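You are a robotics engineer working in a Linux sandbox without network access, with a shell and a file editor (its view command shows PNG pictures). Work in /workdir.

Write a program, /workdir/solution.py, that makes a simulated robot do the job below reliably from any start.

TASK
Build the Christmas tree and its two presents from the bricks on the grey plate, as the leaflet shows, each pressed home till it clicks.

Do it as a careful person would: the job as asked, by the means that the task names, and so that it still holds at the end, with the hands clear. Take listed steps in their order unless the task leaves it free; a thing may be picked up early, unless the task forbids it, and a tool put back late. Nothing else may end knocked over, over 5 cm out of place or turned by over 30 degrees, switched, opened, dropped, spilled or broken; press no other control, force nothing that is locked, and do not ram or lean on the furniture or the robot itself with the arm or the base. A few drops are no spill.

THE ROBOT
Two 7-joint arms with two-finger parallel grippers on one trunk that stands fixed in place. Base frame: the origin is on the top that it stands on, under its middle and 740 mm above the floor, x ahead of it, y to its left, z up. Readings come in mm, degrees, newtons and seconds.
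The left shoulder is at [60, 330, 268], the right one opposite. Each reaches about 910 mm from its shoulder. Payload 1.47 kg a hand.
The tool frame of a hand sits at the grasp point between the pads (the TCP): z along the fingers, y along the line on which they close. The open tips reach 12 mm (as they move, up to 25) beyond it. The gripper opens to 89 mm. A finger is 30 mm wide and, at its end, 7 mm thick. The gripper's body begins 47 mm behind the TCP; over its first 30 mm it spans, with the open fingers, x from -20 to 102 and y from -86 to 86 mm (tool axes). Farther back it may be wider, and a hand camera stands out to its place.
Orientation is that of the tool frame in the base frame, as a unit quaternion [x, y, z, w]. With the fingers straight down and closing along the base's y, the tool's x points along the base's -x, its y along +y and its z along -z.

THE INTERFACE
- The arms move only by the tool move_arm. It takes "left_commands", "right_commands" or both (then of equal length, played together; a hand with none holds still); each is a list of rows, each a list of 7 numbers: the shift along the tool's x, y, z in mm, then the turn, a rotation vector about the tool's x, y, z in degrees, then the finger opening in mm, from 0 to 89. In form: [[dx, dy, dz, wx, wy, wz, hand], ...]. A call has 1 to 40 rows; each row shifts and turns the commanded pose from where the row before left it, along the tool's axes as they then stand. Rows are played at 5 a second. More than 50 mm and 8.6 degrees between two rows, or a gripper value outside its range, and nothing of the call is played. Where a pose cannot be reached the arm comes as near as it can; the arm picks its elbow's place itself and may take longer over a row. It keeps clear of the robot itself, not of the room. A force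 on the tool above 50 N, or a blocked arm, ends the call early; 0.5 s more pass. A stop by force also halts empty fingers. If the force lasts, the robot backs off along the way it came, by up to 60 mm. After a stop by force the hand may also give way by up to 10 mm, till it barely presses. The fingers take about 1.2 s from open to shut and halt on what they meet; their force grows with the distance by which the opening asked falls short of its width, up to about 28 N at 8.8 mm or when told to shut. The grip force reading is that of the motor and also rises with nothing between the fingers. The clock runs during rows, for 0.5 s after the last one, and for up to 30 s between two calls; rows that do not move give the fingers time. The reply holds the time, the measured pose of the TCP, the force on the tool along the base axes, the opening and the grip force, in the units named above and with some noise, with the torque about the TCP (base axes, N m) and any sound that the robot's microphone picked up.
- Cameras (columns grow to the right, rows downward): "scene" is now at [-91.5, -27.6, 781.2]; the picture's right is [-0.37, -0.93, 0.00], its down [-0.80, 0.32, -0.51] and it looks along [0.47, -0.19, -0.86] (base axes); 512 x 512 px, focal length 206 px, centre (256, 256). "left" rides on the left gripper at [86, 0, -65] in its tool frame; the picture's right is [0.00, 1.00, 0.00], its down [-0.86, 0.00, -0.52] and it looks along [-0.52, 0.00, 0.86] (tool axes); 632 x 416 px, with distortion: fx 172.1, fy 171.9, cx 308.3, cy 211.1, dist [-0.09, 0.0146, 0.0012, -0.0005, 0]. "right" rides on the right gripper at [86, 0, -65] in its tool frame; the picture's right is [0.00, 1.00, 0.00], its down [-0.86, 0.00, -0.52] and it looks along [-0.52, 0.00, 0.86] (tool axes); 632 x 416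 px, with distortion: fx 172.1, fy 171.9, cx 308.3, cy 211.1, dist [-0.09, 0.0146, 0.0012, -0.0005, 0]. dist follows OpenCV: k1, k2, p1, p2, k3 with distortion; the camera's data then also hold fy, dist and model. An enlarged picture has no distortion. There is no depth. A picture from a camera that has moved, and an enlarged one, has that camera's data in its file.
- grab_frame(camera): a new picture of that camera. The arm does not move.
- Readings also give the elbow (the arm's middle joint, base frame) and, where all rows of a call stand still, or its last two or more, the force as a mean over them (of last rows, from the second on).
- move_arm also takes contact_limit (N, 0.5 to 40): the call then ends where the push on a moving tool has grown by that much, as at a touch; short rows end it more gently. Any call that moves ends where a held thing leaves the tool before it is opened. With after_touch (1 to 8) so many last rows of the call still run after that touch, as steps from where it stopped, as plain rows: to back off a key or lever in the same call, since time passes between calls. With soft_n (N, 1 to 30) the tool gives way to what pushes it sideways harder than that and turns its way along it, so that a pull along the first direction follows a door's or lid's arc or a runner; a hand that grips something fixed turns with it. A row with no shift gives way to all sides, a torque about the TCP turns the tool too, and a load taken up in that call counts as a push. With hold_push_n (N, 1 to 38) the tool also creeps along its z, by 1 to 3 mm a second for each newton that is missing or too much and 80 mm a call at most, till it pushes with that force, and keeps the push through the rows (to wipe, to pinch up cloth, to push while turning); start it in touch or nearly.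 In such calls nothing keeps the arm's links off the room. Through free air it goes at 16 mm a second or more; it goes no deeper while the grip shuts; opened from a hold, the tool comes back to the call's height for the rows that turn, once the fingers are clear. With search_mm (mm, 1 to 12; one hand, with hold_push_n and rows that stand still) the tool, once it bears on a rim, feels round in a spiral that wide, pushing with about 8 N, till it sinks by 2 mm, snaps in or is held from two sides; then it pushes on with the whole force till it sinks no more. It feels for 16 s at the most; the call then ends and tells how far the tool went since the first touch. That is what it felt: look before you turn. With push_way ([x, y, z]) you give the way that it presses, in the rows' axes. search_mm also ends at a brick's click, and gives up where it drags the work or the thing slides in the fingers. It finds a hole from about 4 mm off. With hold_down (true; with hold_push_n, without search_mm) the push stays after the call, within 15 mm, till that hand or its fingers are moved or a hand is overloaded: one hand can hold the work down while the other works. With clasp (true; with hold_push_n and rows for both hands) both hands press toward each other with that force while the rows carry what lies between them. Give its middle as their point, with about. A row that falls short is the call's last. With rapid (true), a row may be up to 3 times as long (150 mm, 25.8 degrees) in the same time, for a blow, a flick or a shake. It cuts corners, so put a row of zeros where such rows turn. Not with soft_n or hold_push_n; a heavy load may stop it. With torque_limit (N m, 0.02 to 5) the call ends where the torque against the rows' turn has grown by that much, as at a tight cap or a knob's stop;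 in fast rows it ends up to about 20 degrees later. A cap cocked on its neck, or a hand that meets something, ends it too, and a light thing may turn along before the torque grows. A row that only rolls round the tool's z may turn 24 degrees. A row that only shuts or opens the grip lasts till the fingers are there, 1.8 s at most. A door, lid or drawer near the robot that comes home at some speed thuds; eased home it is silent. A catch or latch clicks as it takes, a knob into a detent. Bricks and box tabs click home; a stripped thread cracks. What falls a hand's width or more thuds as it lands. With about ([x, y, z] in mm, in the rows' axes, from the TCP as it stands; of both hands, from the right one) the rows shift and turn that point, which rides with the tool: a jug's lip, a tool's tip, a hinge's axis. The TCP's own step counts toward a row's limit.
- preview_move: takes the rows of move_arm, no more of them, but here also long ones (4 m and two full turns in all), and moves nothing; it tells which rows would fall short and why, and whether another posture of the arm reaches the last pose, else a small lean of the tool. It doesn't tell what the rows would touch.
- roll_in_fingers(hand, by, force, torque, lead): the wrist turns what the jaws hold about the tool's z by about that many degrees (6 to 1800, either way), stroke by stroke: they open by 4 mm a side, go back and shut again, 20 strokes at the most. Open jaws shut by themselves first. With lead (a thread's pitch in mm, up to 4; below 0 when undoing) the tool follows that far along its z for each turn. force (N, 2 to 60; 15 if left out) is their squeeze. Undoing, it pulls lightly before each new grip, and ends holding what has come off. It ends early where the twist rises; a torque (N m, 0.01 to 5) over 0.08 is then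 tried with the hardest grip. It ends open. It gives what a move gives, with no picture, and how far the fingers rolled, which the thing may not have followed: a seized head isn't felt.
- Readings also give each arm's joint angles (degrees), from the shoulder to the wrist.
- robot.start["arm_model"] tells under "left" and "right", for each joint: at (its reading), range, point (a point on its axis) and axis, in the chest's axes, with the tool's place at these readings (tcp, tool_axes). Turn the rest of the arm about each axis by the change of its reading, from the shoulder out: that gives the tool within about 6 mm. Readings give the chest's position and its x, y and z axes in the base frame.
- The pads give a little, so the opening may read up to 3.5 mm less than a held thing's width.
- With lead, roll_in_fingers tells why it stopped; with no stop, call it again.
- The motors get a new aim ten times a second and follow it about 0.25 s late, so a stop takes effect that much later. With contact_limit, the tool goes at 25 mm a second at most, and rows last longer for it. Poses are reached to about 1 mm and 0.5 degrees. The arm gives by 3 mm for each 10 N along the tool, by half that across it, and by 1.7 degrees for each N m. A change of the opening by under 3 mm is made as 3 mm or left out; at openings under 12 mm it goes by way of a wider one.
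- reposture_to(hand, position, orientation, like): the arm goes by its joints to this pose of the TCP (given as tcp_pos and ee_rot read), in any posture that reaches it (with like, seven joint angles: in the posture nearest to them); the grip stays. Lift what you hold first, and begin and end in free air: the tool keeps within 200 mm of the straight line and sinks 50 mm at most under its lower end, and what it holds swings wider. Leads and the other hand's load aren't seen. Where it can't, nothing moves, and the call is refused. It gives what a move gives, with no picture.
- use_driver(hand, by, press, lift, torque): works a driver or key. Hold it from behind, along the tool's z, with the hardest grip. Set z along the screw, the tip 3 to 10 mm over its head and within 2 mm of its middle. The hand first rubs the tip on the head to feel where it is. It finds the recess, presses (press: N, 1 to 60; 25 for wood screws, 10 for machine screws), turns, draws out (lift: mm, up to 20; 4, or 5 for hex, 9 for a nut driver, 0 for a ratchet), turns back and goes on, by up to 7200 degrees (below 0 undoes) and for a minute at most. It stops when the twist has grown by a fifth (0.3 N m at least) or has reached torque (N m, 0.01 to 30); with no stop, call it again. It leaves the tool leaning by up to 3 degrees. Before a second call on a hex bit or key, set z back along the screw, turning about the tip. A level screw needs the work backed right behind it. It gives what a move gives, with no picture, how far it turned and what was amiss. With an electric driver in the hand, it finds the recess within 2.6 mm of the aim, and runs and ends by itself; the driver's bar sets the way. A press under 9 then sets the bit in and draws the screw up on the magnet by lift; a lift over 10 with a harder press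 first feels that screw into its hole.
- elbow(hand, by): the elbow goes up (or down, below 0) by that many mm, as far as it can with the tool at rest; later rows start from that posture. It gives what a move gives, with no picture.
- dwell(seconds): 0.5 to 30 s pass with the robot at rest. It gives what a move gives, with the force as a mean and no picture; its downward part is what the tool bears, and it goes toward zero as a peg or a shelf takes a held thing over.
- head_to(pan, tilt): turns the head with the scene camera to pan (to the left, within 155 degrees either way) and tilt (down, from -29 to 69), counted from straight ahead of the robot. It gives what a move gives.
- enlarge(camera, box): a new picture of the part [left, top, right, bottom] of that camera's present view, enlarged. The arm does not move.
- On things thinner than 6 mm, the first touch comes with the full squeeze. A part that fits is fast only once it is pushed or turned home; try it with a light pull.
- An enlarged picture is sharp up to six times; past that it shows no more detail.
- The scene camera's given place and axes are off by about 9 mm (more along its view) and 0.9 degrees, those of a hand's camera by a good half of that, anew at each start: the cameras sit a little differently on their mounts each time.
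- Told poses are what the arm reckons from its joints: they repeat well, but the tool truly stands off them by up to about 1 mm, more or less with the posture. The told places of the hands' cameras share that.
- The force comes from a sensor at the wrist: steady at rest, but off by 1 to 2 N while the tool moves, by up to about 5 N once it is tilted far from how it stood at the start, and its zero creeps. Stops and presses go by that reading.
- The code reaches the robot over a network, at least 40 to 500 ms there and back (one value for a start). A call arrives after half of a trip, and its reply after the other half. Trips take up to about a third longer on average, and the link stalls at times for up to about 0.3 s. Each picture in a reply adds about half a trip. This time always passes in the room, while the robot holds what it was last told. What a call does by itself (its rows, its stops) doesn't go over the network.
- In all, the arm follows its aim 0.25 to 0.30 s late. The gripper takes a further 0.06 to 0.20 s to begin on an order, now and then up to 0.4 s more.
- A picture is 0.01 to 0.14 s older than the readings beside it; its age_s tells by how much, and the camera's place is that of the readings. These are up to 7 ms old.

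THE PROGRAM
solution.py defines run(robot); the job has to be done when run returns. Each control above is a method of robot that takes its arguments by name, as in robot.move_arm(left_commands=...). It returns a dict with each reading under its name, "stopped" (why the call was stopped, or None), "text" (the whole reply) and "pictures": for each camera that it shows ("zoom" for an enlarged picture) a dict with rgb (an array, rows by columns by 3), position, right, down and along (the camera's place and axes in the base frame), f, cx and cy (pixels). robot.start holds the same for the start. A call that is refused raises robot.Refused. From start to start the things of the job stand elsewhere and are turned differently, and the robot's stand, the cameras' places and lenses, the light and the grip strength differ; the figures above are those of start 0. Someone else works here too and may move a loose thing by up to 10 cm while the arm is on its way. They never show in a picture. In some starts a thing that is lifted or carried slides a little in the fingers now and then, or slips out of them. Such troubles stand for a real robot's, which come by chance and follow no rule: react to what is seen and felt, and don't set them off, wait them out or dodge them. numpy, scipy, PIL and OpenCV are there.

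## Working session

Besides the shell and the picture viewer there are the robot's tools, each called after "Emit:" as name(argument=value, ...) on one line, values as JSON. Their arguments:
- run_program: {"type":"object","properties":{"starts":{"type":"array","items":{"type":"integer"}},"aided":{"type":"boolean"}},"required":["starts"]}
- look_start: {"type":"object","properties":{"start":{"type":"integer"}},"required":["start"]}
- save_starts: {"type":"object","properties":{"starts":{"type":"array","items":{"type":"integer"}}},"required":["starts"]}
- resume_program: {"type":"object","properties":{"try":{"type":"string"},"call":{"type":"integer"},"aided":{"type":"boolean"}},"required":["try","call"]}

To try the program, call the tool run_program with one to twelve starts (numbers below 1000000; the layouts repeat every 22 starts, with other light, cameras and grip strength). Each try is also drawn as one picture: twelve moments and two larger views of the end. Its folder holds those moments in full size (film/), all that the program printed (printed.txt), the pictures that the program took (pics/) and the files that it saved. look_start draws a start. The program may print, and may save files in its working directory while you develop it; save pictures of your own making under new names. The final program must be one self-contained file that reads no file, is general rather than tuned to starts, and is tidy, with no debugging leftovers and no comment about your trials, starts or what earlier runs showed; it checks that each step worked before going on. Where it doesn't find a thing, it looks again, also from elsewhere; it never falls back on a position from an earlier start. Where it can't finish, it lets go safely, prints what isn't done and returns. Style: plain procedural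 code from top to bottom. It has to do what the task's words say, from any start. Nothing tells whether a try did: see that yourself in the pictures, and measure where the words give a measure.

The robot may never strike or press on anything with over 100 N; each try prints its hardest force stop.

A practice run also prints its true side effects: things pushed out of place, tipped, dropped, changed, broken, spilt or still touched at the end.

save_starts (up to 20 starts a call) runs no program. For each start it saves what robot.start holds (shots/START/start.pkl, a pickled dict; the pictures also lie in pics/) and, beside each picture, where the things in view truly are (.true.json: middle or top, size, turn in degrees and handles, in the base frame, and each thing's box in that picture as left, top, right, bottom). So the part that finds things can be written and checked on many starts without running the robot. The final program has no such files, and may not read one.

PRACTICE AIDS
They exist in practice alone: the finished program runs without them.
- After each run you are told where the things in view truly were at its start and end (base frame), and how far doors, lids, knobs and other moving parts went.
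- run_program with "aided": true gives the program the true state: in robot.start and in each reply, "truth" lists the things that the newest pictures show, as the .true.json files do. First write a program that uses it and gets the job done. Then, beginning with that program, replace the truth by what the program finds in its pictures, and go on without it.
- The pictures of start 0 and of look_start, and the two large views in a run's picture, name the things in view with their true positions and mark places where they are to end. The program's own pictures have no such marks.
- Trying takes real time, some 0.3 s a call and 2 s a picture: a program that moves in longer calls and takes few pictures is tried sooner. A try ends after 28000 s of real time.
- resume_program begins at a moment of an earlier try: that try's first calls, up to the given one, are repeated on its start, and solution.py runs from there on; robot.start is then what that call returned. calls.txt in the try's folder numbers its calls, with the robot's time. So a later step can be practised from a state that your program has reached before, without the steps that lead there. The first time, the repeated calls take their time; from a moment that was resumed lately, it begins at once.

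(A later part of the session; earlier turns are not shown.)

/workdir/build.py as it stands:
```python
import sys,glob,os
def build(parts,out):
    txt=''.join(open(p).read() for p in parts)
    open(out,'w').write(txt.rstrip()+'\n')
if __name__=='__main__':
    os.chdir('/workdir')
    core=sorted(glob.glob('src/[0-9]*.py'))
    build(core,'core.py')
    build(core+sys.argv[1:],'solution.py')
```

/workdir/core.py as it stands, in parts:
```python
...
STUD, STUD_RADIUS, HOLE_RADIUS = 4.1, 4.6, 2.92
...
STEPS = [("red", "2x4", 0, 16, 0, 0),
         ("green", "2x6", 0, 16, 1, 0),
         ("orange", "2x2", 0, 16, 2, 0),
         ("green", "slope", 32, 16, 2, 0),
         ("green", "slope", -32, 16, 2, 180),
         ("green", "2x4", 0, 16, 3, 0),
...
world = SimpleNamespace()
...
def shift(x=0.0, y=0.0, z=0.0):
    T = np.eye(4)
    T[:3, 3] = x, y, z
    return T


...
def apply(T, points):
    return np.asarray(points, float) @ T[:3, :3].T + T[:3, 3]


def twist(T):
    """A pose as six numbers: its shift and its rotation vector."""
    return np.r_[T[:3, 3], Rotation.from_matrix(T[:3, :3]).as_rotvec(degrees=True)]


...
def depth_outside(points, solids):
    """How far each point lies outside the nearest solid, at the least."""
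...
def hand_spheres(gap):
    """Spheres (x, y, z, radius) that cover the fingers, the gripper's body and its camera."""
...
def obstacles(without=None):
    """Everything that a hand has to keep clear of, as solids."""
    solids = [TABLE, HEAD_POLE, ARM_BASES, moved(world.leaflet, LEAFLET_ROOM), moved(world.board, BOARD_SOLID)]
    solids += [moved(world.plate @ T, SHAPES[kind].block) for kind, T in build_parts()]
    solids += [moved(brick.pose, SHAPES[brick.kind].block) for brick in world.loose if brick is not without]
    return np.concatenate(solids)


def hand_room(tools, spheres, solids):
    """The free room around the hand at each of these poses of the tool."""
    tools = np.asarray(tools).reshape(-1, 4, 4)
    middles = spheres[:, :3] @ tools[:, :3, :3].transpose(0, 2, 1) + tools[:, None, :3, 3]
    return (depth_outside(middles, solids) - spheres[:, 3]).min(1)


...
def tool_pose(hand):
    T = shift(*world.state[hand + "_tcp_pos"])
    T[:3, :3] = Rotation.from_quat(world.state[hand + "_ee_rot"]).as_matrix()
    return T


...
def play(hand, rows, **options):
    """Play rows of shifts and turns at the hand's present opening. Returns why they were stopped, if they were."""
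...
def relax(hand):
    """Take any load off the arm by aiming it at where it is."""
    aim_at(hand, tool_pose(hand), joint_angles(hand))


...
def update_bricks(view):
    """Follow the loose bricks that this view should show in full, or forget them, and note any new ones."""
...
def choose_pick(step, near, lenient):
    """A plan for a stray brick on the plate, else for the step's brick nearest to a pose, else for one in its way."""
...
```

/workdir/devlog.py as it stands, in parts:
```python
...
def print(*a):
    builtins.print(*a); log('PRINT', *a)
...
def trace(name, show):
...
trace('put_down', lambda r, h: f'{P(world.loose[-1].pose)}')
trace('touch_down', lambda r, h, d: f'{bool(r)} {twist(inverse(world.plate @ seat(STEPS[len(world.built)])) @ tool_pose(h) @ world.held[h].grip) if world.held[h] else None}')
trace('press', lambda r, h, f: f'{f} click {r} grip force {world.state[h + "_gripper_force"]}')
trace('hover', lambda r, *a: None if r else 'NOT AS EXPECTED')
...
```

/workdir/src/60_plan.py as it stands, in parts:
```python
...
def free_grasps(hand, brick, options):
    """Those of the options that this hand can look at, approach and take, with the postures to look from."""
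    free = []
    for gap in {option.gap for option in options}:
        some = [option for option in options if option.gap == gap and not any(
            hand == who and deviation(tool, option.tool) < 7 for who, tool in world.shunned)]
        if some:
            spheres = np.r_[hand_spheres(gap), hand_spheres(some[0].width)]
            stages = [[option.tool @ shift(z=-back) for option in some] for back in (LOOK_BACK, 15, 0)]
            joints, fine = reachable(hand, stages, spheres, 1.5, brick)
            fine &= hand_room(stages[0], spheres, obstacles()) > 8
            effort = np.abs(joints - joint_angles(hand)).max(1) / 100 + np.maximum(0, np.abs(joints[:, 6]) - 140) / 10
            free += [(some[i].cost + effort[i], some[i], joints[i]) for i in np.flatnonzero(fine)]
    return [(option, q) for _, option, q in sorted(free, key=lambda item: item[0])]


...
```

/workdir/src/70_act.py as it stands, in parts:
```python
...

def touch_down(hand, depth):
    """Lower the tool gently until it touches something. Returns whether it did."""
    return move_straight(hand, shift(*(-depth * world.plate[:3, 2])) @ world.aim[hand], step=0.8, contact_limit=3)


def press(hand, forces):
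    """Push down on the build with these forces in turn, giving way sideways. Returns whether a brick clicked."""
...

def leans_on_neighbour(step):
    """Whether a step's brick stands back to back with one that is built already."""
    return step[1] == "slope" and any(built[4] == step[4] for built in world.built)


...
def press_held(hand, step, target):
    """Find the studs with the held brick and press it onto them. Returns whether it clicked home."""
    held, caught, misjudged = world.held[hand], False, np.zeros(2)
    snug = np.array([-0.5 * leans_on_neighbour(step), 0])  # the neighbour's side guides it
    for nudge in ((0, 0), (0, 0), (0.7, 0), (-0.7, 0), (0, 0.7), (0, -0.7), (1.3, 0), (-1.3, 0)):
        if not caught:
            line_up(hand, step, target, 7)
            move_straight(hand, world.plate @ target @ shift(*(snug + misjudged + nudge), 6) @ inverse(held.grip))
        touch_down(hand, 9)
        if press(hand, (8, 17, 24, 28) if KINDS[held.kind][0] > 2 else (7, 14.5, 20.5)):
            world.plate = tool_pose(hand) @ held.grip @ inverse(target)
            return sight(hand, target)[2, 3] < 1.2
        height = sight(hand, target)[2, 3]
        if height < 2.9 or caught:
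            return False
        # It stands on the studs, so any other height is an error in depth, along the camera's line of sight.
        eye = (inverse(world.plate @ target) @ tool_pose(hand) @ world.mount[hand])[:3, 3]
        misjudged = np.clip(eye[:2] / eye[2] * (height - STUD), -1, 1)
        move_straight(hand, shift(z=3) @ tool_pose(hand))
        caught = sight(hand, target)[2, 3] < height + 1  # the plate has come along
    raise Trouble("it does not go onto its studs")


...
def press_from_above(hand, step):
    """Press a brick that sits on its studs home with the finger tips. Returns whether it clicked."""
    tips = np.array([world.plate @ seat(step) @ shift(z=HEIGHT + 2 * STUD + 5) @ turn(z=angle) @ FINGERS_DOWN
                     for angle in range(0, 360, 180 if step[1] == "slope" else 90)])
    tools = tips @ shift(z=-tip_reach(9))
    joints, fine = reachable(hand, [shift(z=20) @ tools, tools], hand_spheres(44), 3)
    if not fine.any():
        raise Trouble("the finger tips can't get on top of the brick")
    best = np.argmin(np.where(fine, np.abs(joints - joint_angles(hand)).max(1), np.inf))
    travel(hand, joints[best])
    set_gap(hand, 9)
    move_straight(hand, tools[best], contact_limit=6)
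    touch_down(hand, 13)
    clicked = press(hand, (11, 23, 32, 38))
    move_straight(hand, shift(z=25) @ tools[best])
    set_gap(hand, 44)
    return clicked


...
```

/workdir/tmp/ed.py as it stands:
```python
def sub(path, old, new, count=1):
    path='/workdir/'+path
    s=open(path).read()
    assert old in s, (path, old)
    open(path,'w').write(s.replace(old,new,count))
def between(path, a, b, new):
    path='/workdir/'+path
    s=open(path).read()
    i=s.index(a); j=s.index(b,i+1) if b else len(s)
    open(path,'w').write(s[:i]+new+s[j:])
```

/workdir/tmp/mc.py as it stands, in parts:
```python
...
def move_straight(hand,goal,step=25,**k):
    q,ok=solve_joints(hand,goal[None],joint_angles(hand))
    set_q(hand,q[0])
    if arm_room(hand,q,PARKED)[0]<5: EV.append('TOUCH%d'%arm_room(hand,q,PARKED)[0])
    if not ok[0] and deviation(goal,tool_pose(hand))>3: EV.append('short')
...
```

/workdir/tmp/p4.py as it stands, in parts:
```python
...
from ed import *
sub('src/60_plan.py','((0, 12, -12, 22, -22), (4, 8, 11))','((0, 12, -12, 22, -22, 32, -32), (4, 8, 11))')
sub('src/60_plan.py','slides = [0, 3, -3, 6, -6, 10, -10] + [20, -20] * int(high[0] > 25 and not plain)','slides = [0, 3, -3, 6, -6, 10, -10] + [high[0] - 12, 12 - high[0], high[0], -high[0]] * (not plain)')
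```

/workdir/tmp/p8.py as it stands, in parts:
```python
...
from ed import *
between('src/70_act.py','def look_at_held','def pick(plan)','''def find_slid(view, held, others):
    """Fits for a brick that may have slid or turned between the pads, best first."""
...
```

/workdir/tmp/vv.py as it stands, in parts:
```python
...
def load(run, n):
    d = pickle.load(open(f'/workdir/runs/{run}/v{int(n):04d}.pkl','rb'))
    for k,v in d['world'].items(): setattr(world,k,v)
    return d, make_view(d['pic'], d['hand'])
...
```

View /workdir/tmp/a.png

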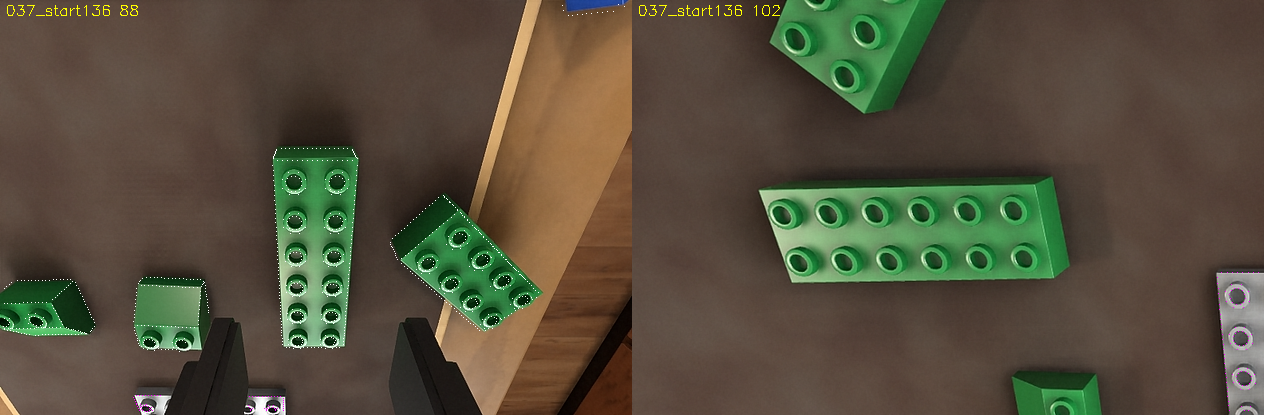

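```bash
cd /workdir && cat > tmp/r1.py <<'E'
import sys; sys.path.insert(0,'/workdir/tmp')
from vv import *
np.set_printoptions(precision=2, suppress=True, linewidth=220)
d,view=load('037_start136',88)
update_bricks(view)
for b in world.loose: print(b.colour,b.kind,twist(b.pose))
step=STEPS[len(world.built)]
plan=choose_pick(step,world.plate,False)
g=plan.grasp
print(twist(g.tool),g.gap)
sp=hand_spheres(g.gap)
mid=apply(g.tool,sp[:,:3]); r=depth_outside(mid,obstacles(plan.brick))-sp[:,3]
for i in np.argsort(r)[:5]: print(sp[i],mid[i],r[i])
E
python3 tmp/r1.py
```

```text
green slope [ 252.37 -242.16   10.24    0.36    0.04  -13.19]
green slope [ 256.57 -322.02   10.57    0.5    -0.12   -9.04]
orange 2x2 [ 329.51 -106.76   10.34    0.41   -0.34   57.73]
green slope [ 612.74 -131.89    9.61    0.48    0.78 -177.92]
green slope [ 614.93 -198.92   10.23    0.12   -0.27   -2.64]
blue 2x2 [ 764.53 -362.71    5.82   14.72   -5.5    35.97]
green 2x2 [ 197.85 -300.5    10.03   -1.36   -0.61    0.12]
yellow round [ 127.69 -178.43   -0.51   -0.5    -0.18    6.47]
red 2x2 [ 321.55 -277.43   10.26    0.11   -0.09   -3.4 ]
green 2x6 [ 649.9  -271.88   10.59   -0.19   -0.13    0.88]
green 2x4 [ 646.13 -343.2    10.77   -0.87   -0.43   49.75]
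[ 649.82 -271.78   43.24  179.8     1.38    0.2 ] 47
[ 7.   37.5  13.19  0.  ] [ 657.43 -309.21   30.19] 1.5334320068359375
[ 4.   30.5  23.19  0.  ] [ 654.34 -302.29   20.16] 6.450336456298828
[ 0.   30.5   9.19  0.  ] [ 650.31 -302.3    34.15] 7.473562240600586
[ 8.   30.5  23.19  0.  ] [ 658.34 -302.23   20.17] 7.55735969543457
[ 8.   30.5   9.19  0.  ] [ 658.31 -302.18   34.17] 7.559020042419434
```

```bash
cd /workdir && cat > tmp/p9.py <<'E'
import sys; sys.path.insert(0,'/workdir/tmp')
from ed import *
sub('src/60_plan.py','''            free += [(some[i].cost + effort[i], some[i], joints[i]) for i in np.flatnonzero(fine)]
''','''            squeeze = 2 * np.maximum(0, 5 - hand_room(stages[-1], spheres, obstacles(brick)))
            free += [(some[i].cost + effort[i] + squeeze[i], some[i], joints[i]) for i in np.flatnonzero(fine)]
''')
between('src/70_act.py','def touch_down','def leans_on_neighbour','''def press(hand, depth, forces):
    """Lower the tool by up to this depth until it touches, then push with these forces in turn, giving way sideways.

    Returns whether a brick clicked.
    """
    world.clicks = 0
    move_straight(hand, shift(*(-depth * world.plate[:3, 2])) @ world.aim[hand], step=0.8, contact_limit=3)
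    start = tool_pose(hand)
    for force in forces:
        down = -world.plate[:3, 2] @ tool_pose(hand)[:3, :3]
        stopped = play(hand, np.zeros((8, 6)), hold_push_n=force, soft_n=1, push_way=down.tolist())
        if world.clicks > 0 or stopped or start[2, 3] - tool_pose(hand)[2, 3] > STUD + 2:
            break
    relax(hand)
    return world.clicks > 0


''')
sub('src/70_act.py','''        touch_down(hand, 9)
        if press(hand, (8, 17,''','''        if press(hand, 9, (8, 17,''')
sub('src/70_act.py','''    touch_down(hand, 13)
    clicked = press(hand, (11, 23, 32, 38))''','''    clicked = press(hand, 13, (11, 23, 32, 38))''')
s=open('/workdir/devlog.py').read()
s='\n'.join(l for l in s.split('\n') if not l.startswith("trace('touch_down'"))
s=s.replace("lambda r, h, f: f'{f} click","lambda r, h, d, f: f'{f} click")
open('/workdir/devlog.py','w').write(s)
E
python3 tmp/p9.py && python3 build.py && python3 tmp/lint.py && python3 tmp/r1.py | tail -6; grep -n touch_down src/*.py; sed -n 1,60p tmp/mc.py; cat clicks.sh
```

```text
1648 lines; longest 120
unused ['run'] dups []
[]
blank runs 0 trailing ws 0
[ 639.82 -271.93   43.22  179.8     1.38    0.2 ] 47
[ 7.   37.5  13.19  0.  ] [ 647.43 -309.36   30.17] 4.83160400390625
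[16.   30.5   9.19  0.  ] [ 656.31 -302.21   34.17] 6.694591999053955
[16.   30.5  23.19  0.  ] [ 656.34 -302.26   20.17] 6.735083103179932
[12.   30.5  23.19  0.  ] [ 652.34 -302.32   20.16] 6.771406650543213
[ 8.   30.5   9.19  0.  ] [ 648.31 -302.33   34.15] 8.69096851348877
# planning-only Monte Carlo with a kinematic stand-in for the robot
import sys,time; sys.path.insert(0,'/workdir/tmp')
from dl import *
import core
MOUNT=shift(86,0,-65); MOUNT[:3,:3]=np.c_[[0,1,0],[-0.857,0,-0.515],[-0.515,0,0.857]]
def set_q(hand,q):
    T=forward(hand,q)[0][0]
    world.state[hand+'_joint angles']=list(q); world.state[hand+'_tcp_pos']=T[:3,3]; world.state[hand+'_ee_rot']=Rotation.from_matrix(T[:3,:3]).as_quat(); world.aim[hand]=T
def swing(hand,goal): set_q(hand,goal)
def move_straight(hand,goal,step=25,**k):
    q,ok=solve_joints(hand,goal[None],joint_angles(hand))
    set_q(hand,q[0])
    if arm_room(hand,q,PARKED)[0]<5: EV.append('TOUCH%d'%arm_room(hand,q,PARKED)[0])
    if not ok[0] and deviation(goal,tool_pose(hand))>3: EV.append('short')
def set_gap(hand,gap):
    world.gap[hand]=gap; world.state[hand+'_finger_gap']=gap if gap else world.width
_pick=core.pick
def pick(plan):
    world.width=plan.grasp.width; EV.append(f'{plan.hand[0]}{disorder(plan.brick.kind,plan.brick.pose)}>{plan.limit}'+('' if belongs(plan.brick,STEPS[len(world.built)]) else 'n')); _pick(plan)
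def hover(hand,step,target):
    carry(hand,world.plate@target,hover_height(step)); return True
def place(hand,step,target):
    move_straight(hand,world.plate@target@inverse(world.held[hand].grip)); let_go(hand); return True
def finish(hand,step,c): world.built.append(step)
def survey(): overlook(0,-50)
EV=[]
for k,v in dict(swing=swing,move_straight=move_straight,set_gap=set_gap,pick=pick,hover=hover,place=place,finish=finish,survey=survey,look=lambda *a:None,look_at_held=lambda *a:None,update_bricks=lambda v:None,calibrate=lambda h:world.calibrated.add(h)).items(): setattr(core,k,v)
def init(s):
    w=truth_of(D(s)['truth']); vars(world).update(vars(w))
    if (inverse(world.board)@world.leaflet)[1,3]<0: world.board=world.board@turn(z=180)
    for b in world.loose: b.pose[2,3]=max(b.pose[2,3],0)
    world.state={}; world.aim={}; world.mount={h:MOUNT for h in HANDS}; world.robot=SimpleNamespace(Refused=KeyError)
    for h in HANDS: set_q(h,PARKED); world.state[h+'_finger_gap']=89
    world.gap, world.held = {hand: 89 for hand in HANDS}, {hand: None for hand in HANDS}
    world.built,world.shunned,world.used_places,world.last_grasp,world.calibrated=[],[],[],None,set()
    world.plate=front_first(world.plate); survey()
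def do_step(step):
    for _ in range(5):
        try: core.build_step(step); return True
        except Trouble as e:
            EV.append(str(e)[:22])
            try: core.back_off(); survey()
            except Trouble as e: EV.append('B:'+str(e)[:22])
    return False
def scatter(brick,rng):
    rest=[b for b in world.loose if b is not brick]
    blocks=np.concatenate([moved(T,SHAPES[k].block) for k,T in [(k,world.plate@T) for k,T in build_parts()]+[(b.kind,b.pose) for b in rest]]+[ARM_BASES,HEAD_POLE,moved(world.leaflet,SHAPES['leaflet'].solids)])
    while True:
        u=rng.random(); p=(1-u)*brick.pose[:3,3]+u*world.plate[:3,3]+rng.normal(0,45,3)
        lies=LIES[brick.kind]; lie=lies[rng.integers(len(lies))][0]
        ins=inside_board(p).min()
        if -20<ins<0: continue
        T=set_down(brick.kind,shift(*p)@turn(z=rng.uniform(0,360))@lie@shift(z=-HEIGHT/2),10*(ins>0))
        c=apply(T,SHAPES[brick.kind].corners); c=((c[:,None]+c)/2).reshape(-1,3)
        if depth_outside(c,blocks).min()>0.5: brick.pose=T; return
if __name__=='__main__':
    mode=sys.argv[1]
    if mode=='plain':
        for s in map(int,sys.argv[2:]):
            init(s); t=time.time(); out=[]
for f in runs/$1*/log.txt; do echo -n "${f:9:9}:$(grep -o 'heard: [^{]*' $f | grep -o 'click' | wc -l)/$(grep -o 'heard: [^{]*' $f | grep -o 'pop' | wc -l)/$(grep -c DONE $f) "; done; echo
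```

```bash
cd /workdir && sed -i 's/place=place,/build_in=place,/' tmp/mc.py && (OMP_NUM_THREADS=1 timeout 550 python3 tmp/mc.py plain 22 23 24 25 26 27 28 29 30 31 32 > tmp/m1.txt 2>&1 & OMP_NUM_THREADS=1 timeout 550 python3 tmp/mc.py plain 33 34 35 36 37 38 39 40 41 42 43 > tmp/m2.txt 2>&1; wait); cat tmp/m1.txt tmp/m2.txt | cut -c1-230
```

```text
Traceback (most recent call last):
  File "/workdir/tmp/mc.py", line 60, in <module>
    init(s); t=time.time(); out=[]
    ~~~~^^^
  File "/workdir/tmp/mc.py", line 29, in init
    w=truth_of(D(s)['truth']); vars(world).update(vars(w))
               ~^^^
  File "/workdir/tmp/dl.py", line 4, in D
    def D(s): return pickle.load(open(f'/workdir/data/{s}.pkl','rb'))
                                 ~~~~^^^^^^^^^^^^^^^^^^^^^^^^^^^^^^^
FileNotFoundError: [Errno 2] No such file or directory: '/workdir/data/22.pkl'
Traceback (most recent call last):
  File "/workdir/tmp/mc.py", line 60, in <module>
    init(s); t=time.time(); out=[]
    ~~~~^^^
  File "/workdir/tmp/mc.py", line 29, in init
    w=truth_of(D(s)['truth']); vars(world).update(vars(w))
               ~^^^
  File "/workdir/tmp/dl.py", line 4, in D
    def D(s): return pickle.load(open(f'/workdir/data/{s}.pkl','rb'))
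                                 ~~~~^^^^^^^^^^^^^^^^^^^^^^^^^^^^^^^
FileNotFoundError: [Errno 2] No such file or directory: '/workdir/data/33.pkl'
```

```bash
cd /workdir && ls data | tr '\n' ' '; (OMP_NUM_THREADS=1 timeout 550 python3 tmp/mc.py plain 0 1 2 3 4 5 6 7 8 9 10 > tmp/m1.txt 2>&1 & OMP_NUM_THREADS=1 timeout 550 python3 tmp/mc.py plain 11 12 13 14 15 16 17 18 19 20 21 > tmp/m2.txt 2>&1; wait); cat tmp/m1.txt tmp/m2.txt | cut -c1-230
```

```text
0.pkl 1.pkl 10.pkl 11.pkl 12.pkl 13.pkl 14.pkl 15.pkl 16.pkl 17.pkl 18.pkl 19.pkl 2.pkl 20.pkl 21.pkl 3.pkl 4.pkl 5.pkl 6.pkl 7.pkl 8.pkl 9.pkl cal.pkl 0 16s r | r | r | r | r | r | r | r | r | r,r | r | r
1 33s r,r | r | r | r | r | r | r | r | r,r | r,r | r | r
2 38s l | l | l | l | l | l | l | l | l,l | l,l | l | l,l
3 30s l,l | l | l | l | l | l | l | l | l | l,l | l | l
4 35s r,r | r | r | r | r | r | r | r,r | r,r | r,r | r | r
5 25s r,r | r | r | r | r | r | r | r | r | r,r | r | r
6 29s l,l | l | l | l | l | l | l | l | l | l | l | l,l
7 34s r,r | r | r | r | r | r | r | r | r,r | r,r | r | r
8 37s l,l | l | l | l | l | l,l | l | l | l | l | l | l,l
9 35s r | r | r | r | r | r | r | r | r,r | r,r | r | r
10 23s r,r | r | r | r | r | r | r | r | r | r,r | r | r
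11 26s r | r | r | r | r | r | r | r | r,r | r,r | r | r
12 6s r | r | r | r | r | r | r | r | r | r | r | r
13 41s l | l | l | l | l | l | l | l | l,l | l,l | l | l,l
14 30s l,l | l | l | l | l | l | l | l | l | l,l | l | l
15 27s l,l | l | l | l | l | l | l | l | l,l | l | l | l
16 30s l | l | l | l | l | l | l | l,l | l,l | l | l | l
17 33s r,r | r | r | r | r | r | r | r | r,r | r,r | r | r
18 26s r | r | r | r | r | r | r | r | r,r | r,r | r | r
19 30s l | l | l | l | l | l,l | l | l | l,l | l | l | l
20 50s l,l | l | l | l | l | l,l | l | l | l,l | l | l | l
21 31s r,r | r | r | r | r | r | r | r,r | r,r | r | r | r
```

```bash
cd /workdir && python3 build.py && python3 tmp/lint.py && cmp core.py solution.py && md5sum solution.py && tail -5 solution.py && ls runs | tail -2
```

```text
1648 lines; longest 120
unused ['run'] dups []
[]
blank runs 0 trailing ws 0
f49c82333c4c42e385ae2d432f604c04  solution.py
            break
    for hand in HANDS:
        attempt(f"parking the {hand} arm", park, hand)
    for colour, kind, *_ in STEPS[len(world.built):]:
        print(f"Not built in: the {colour} {kind} brick.")
037_start144
037_start145
```

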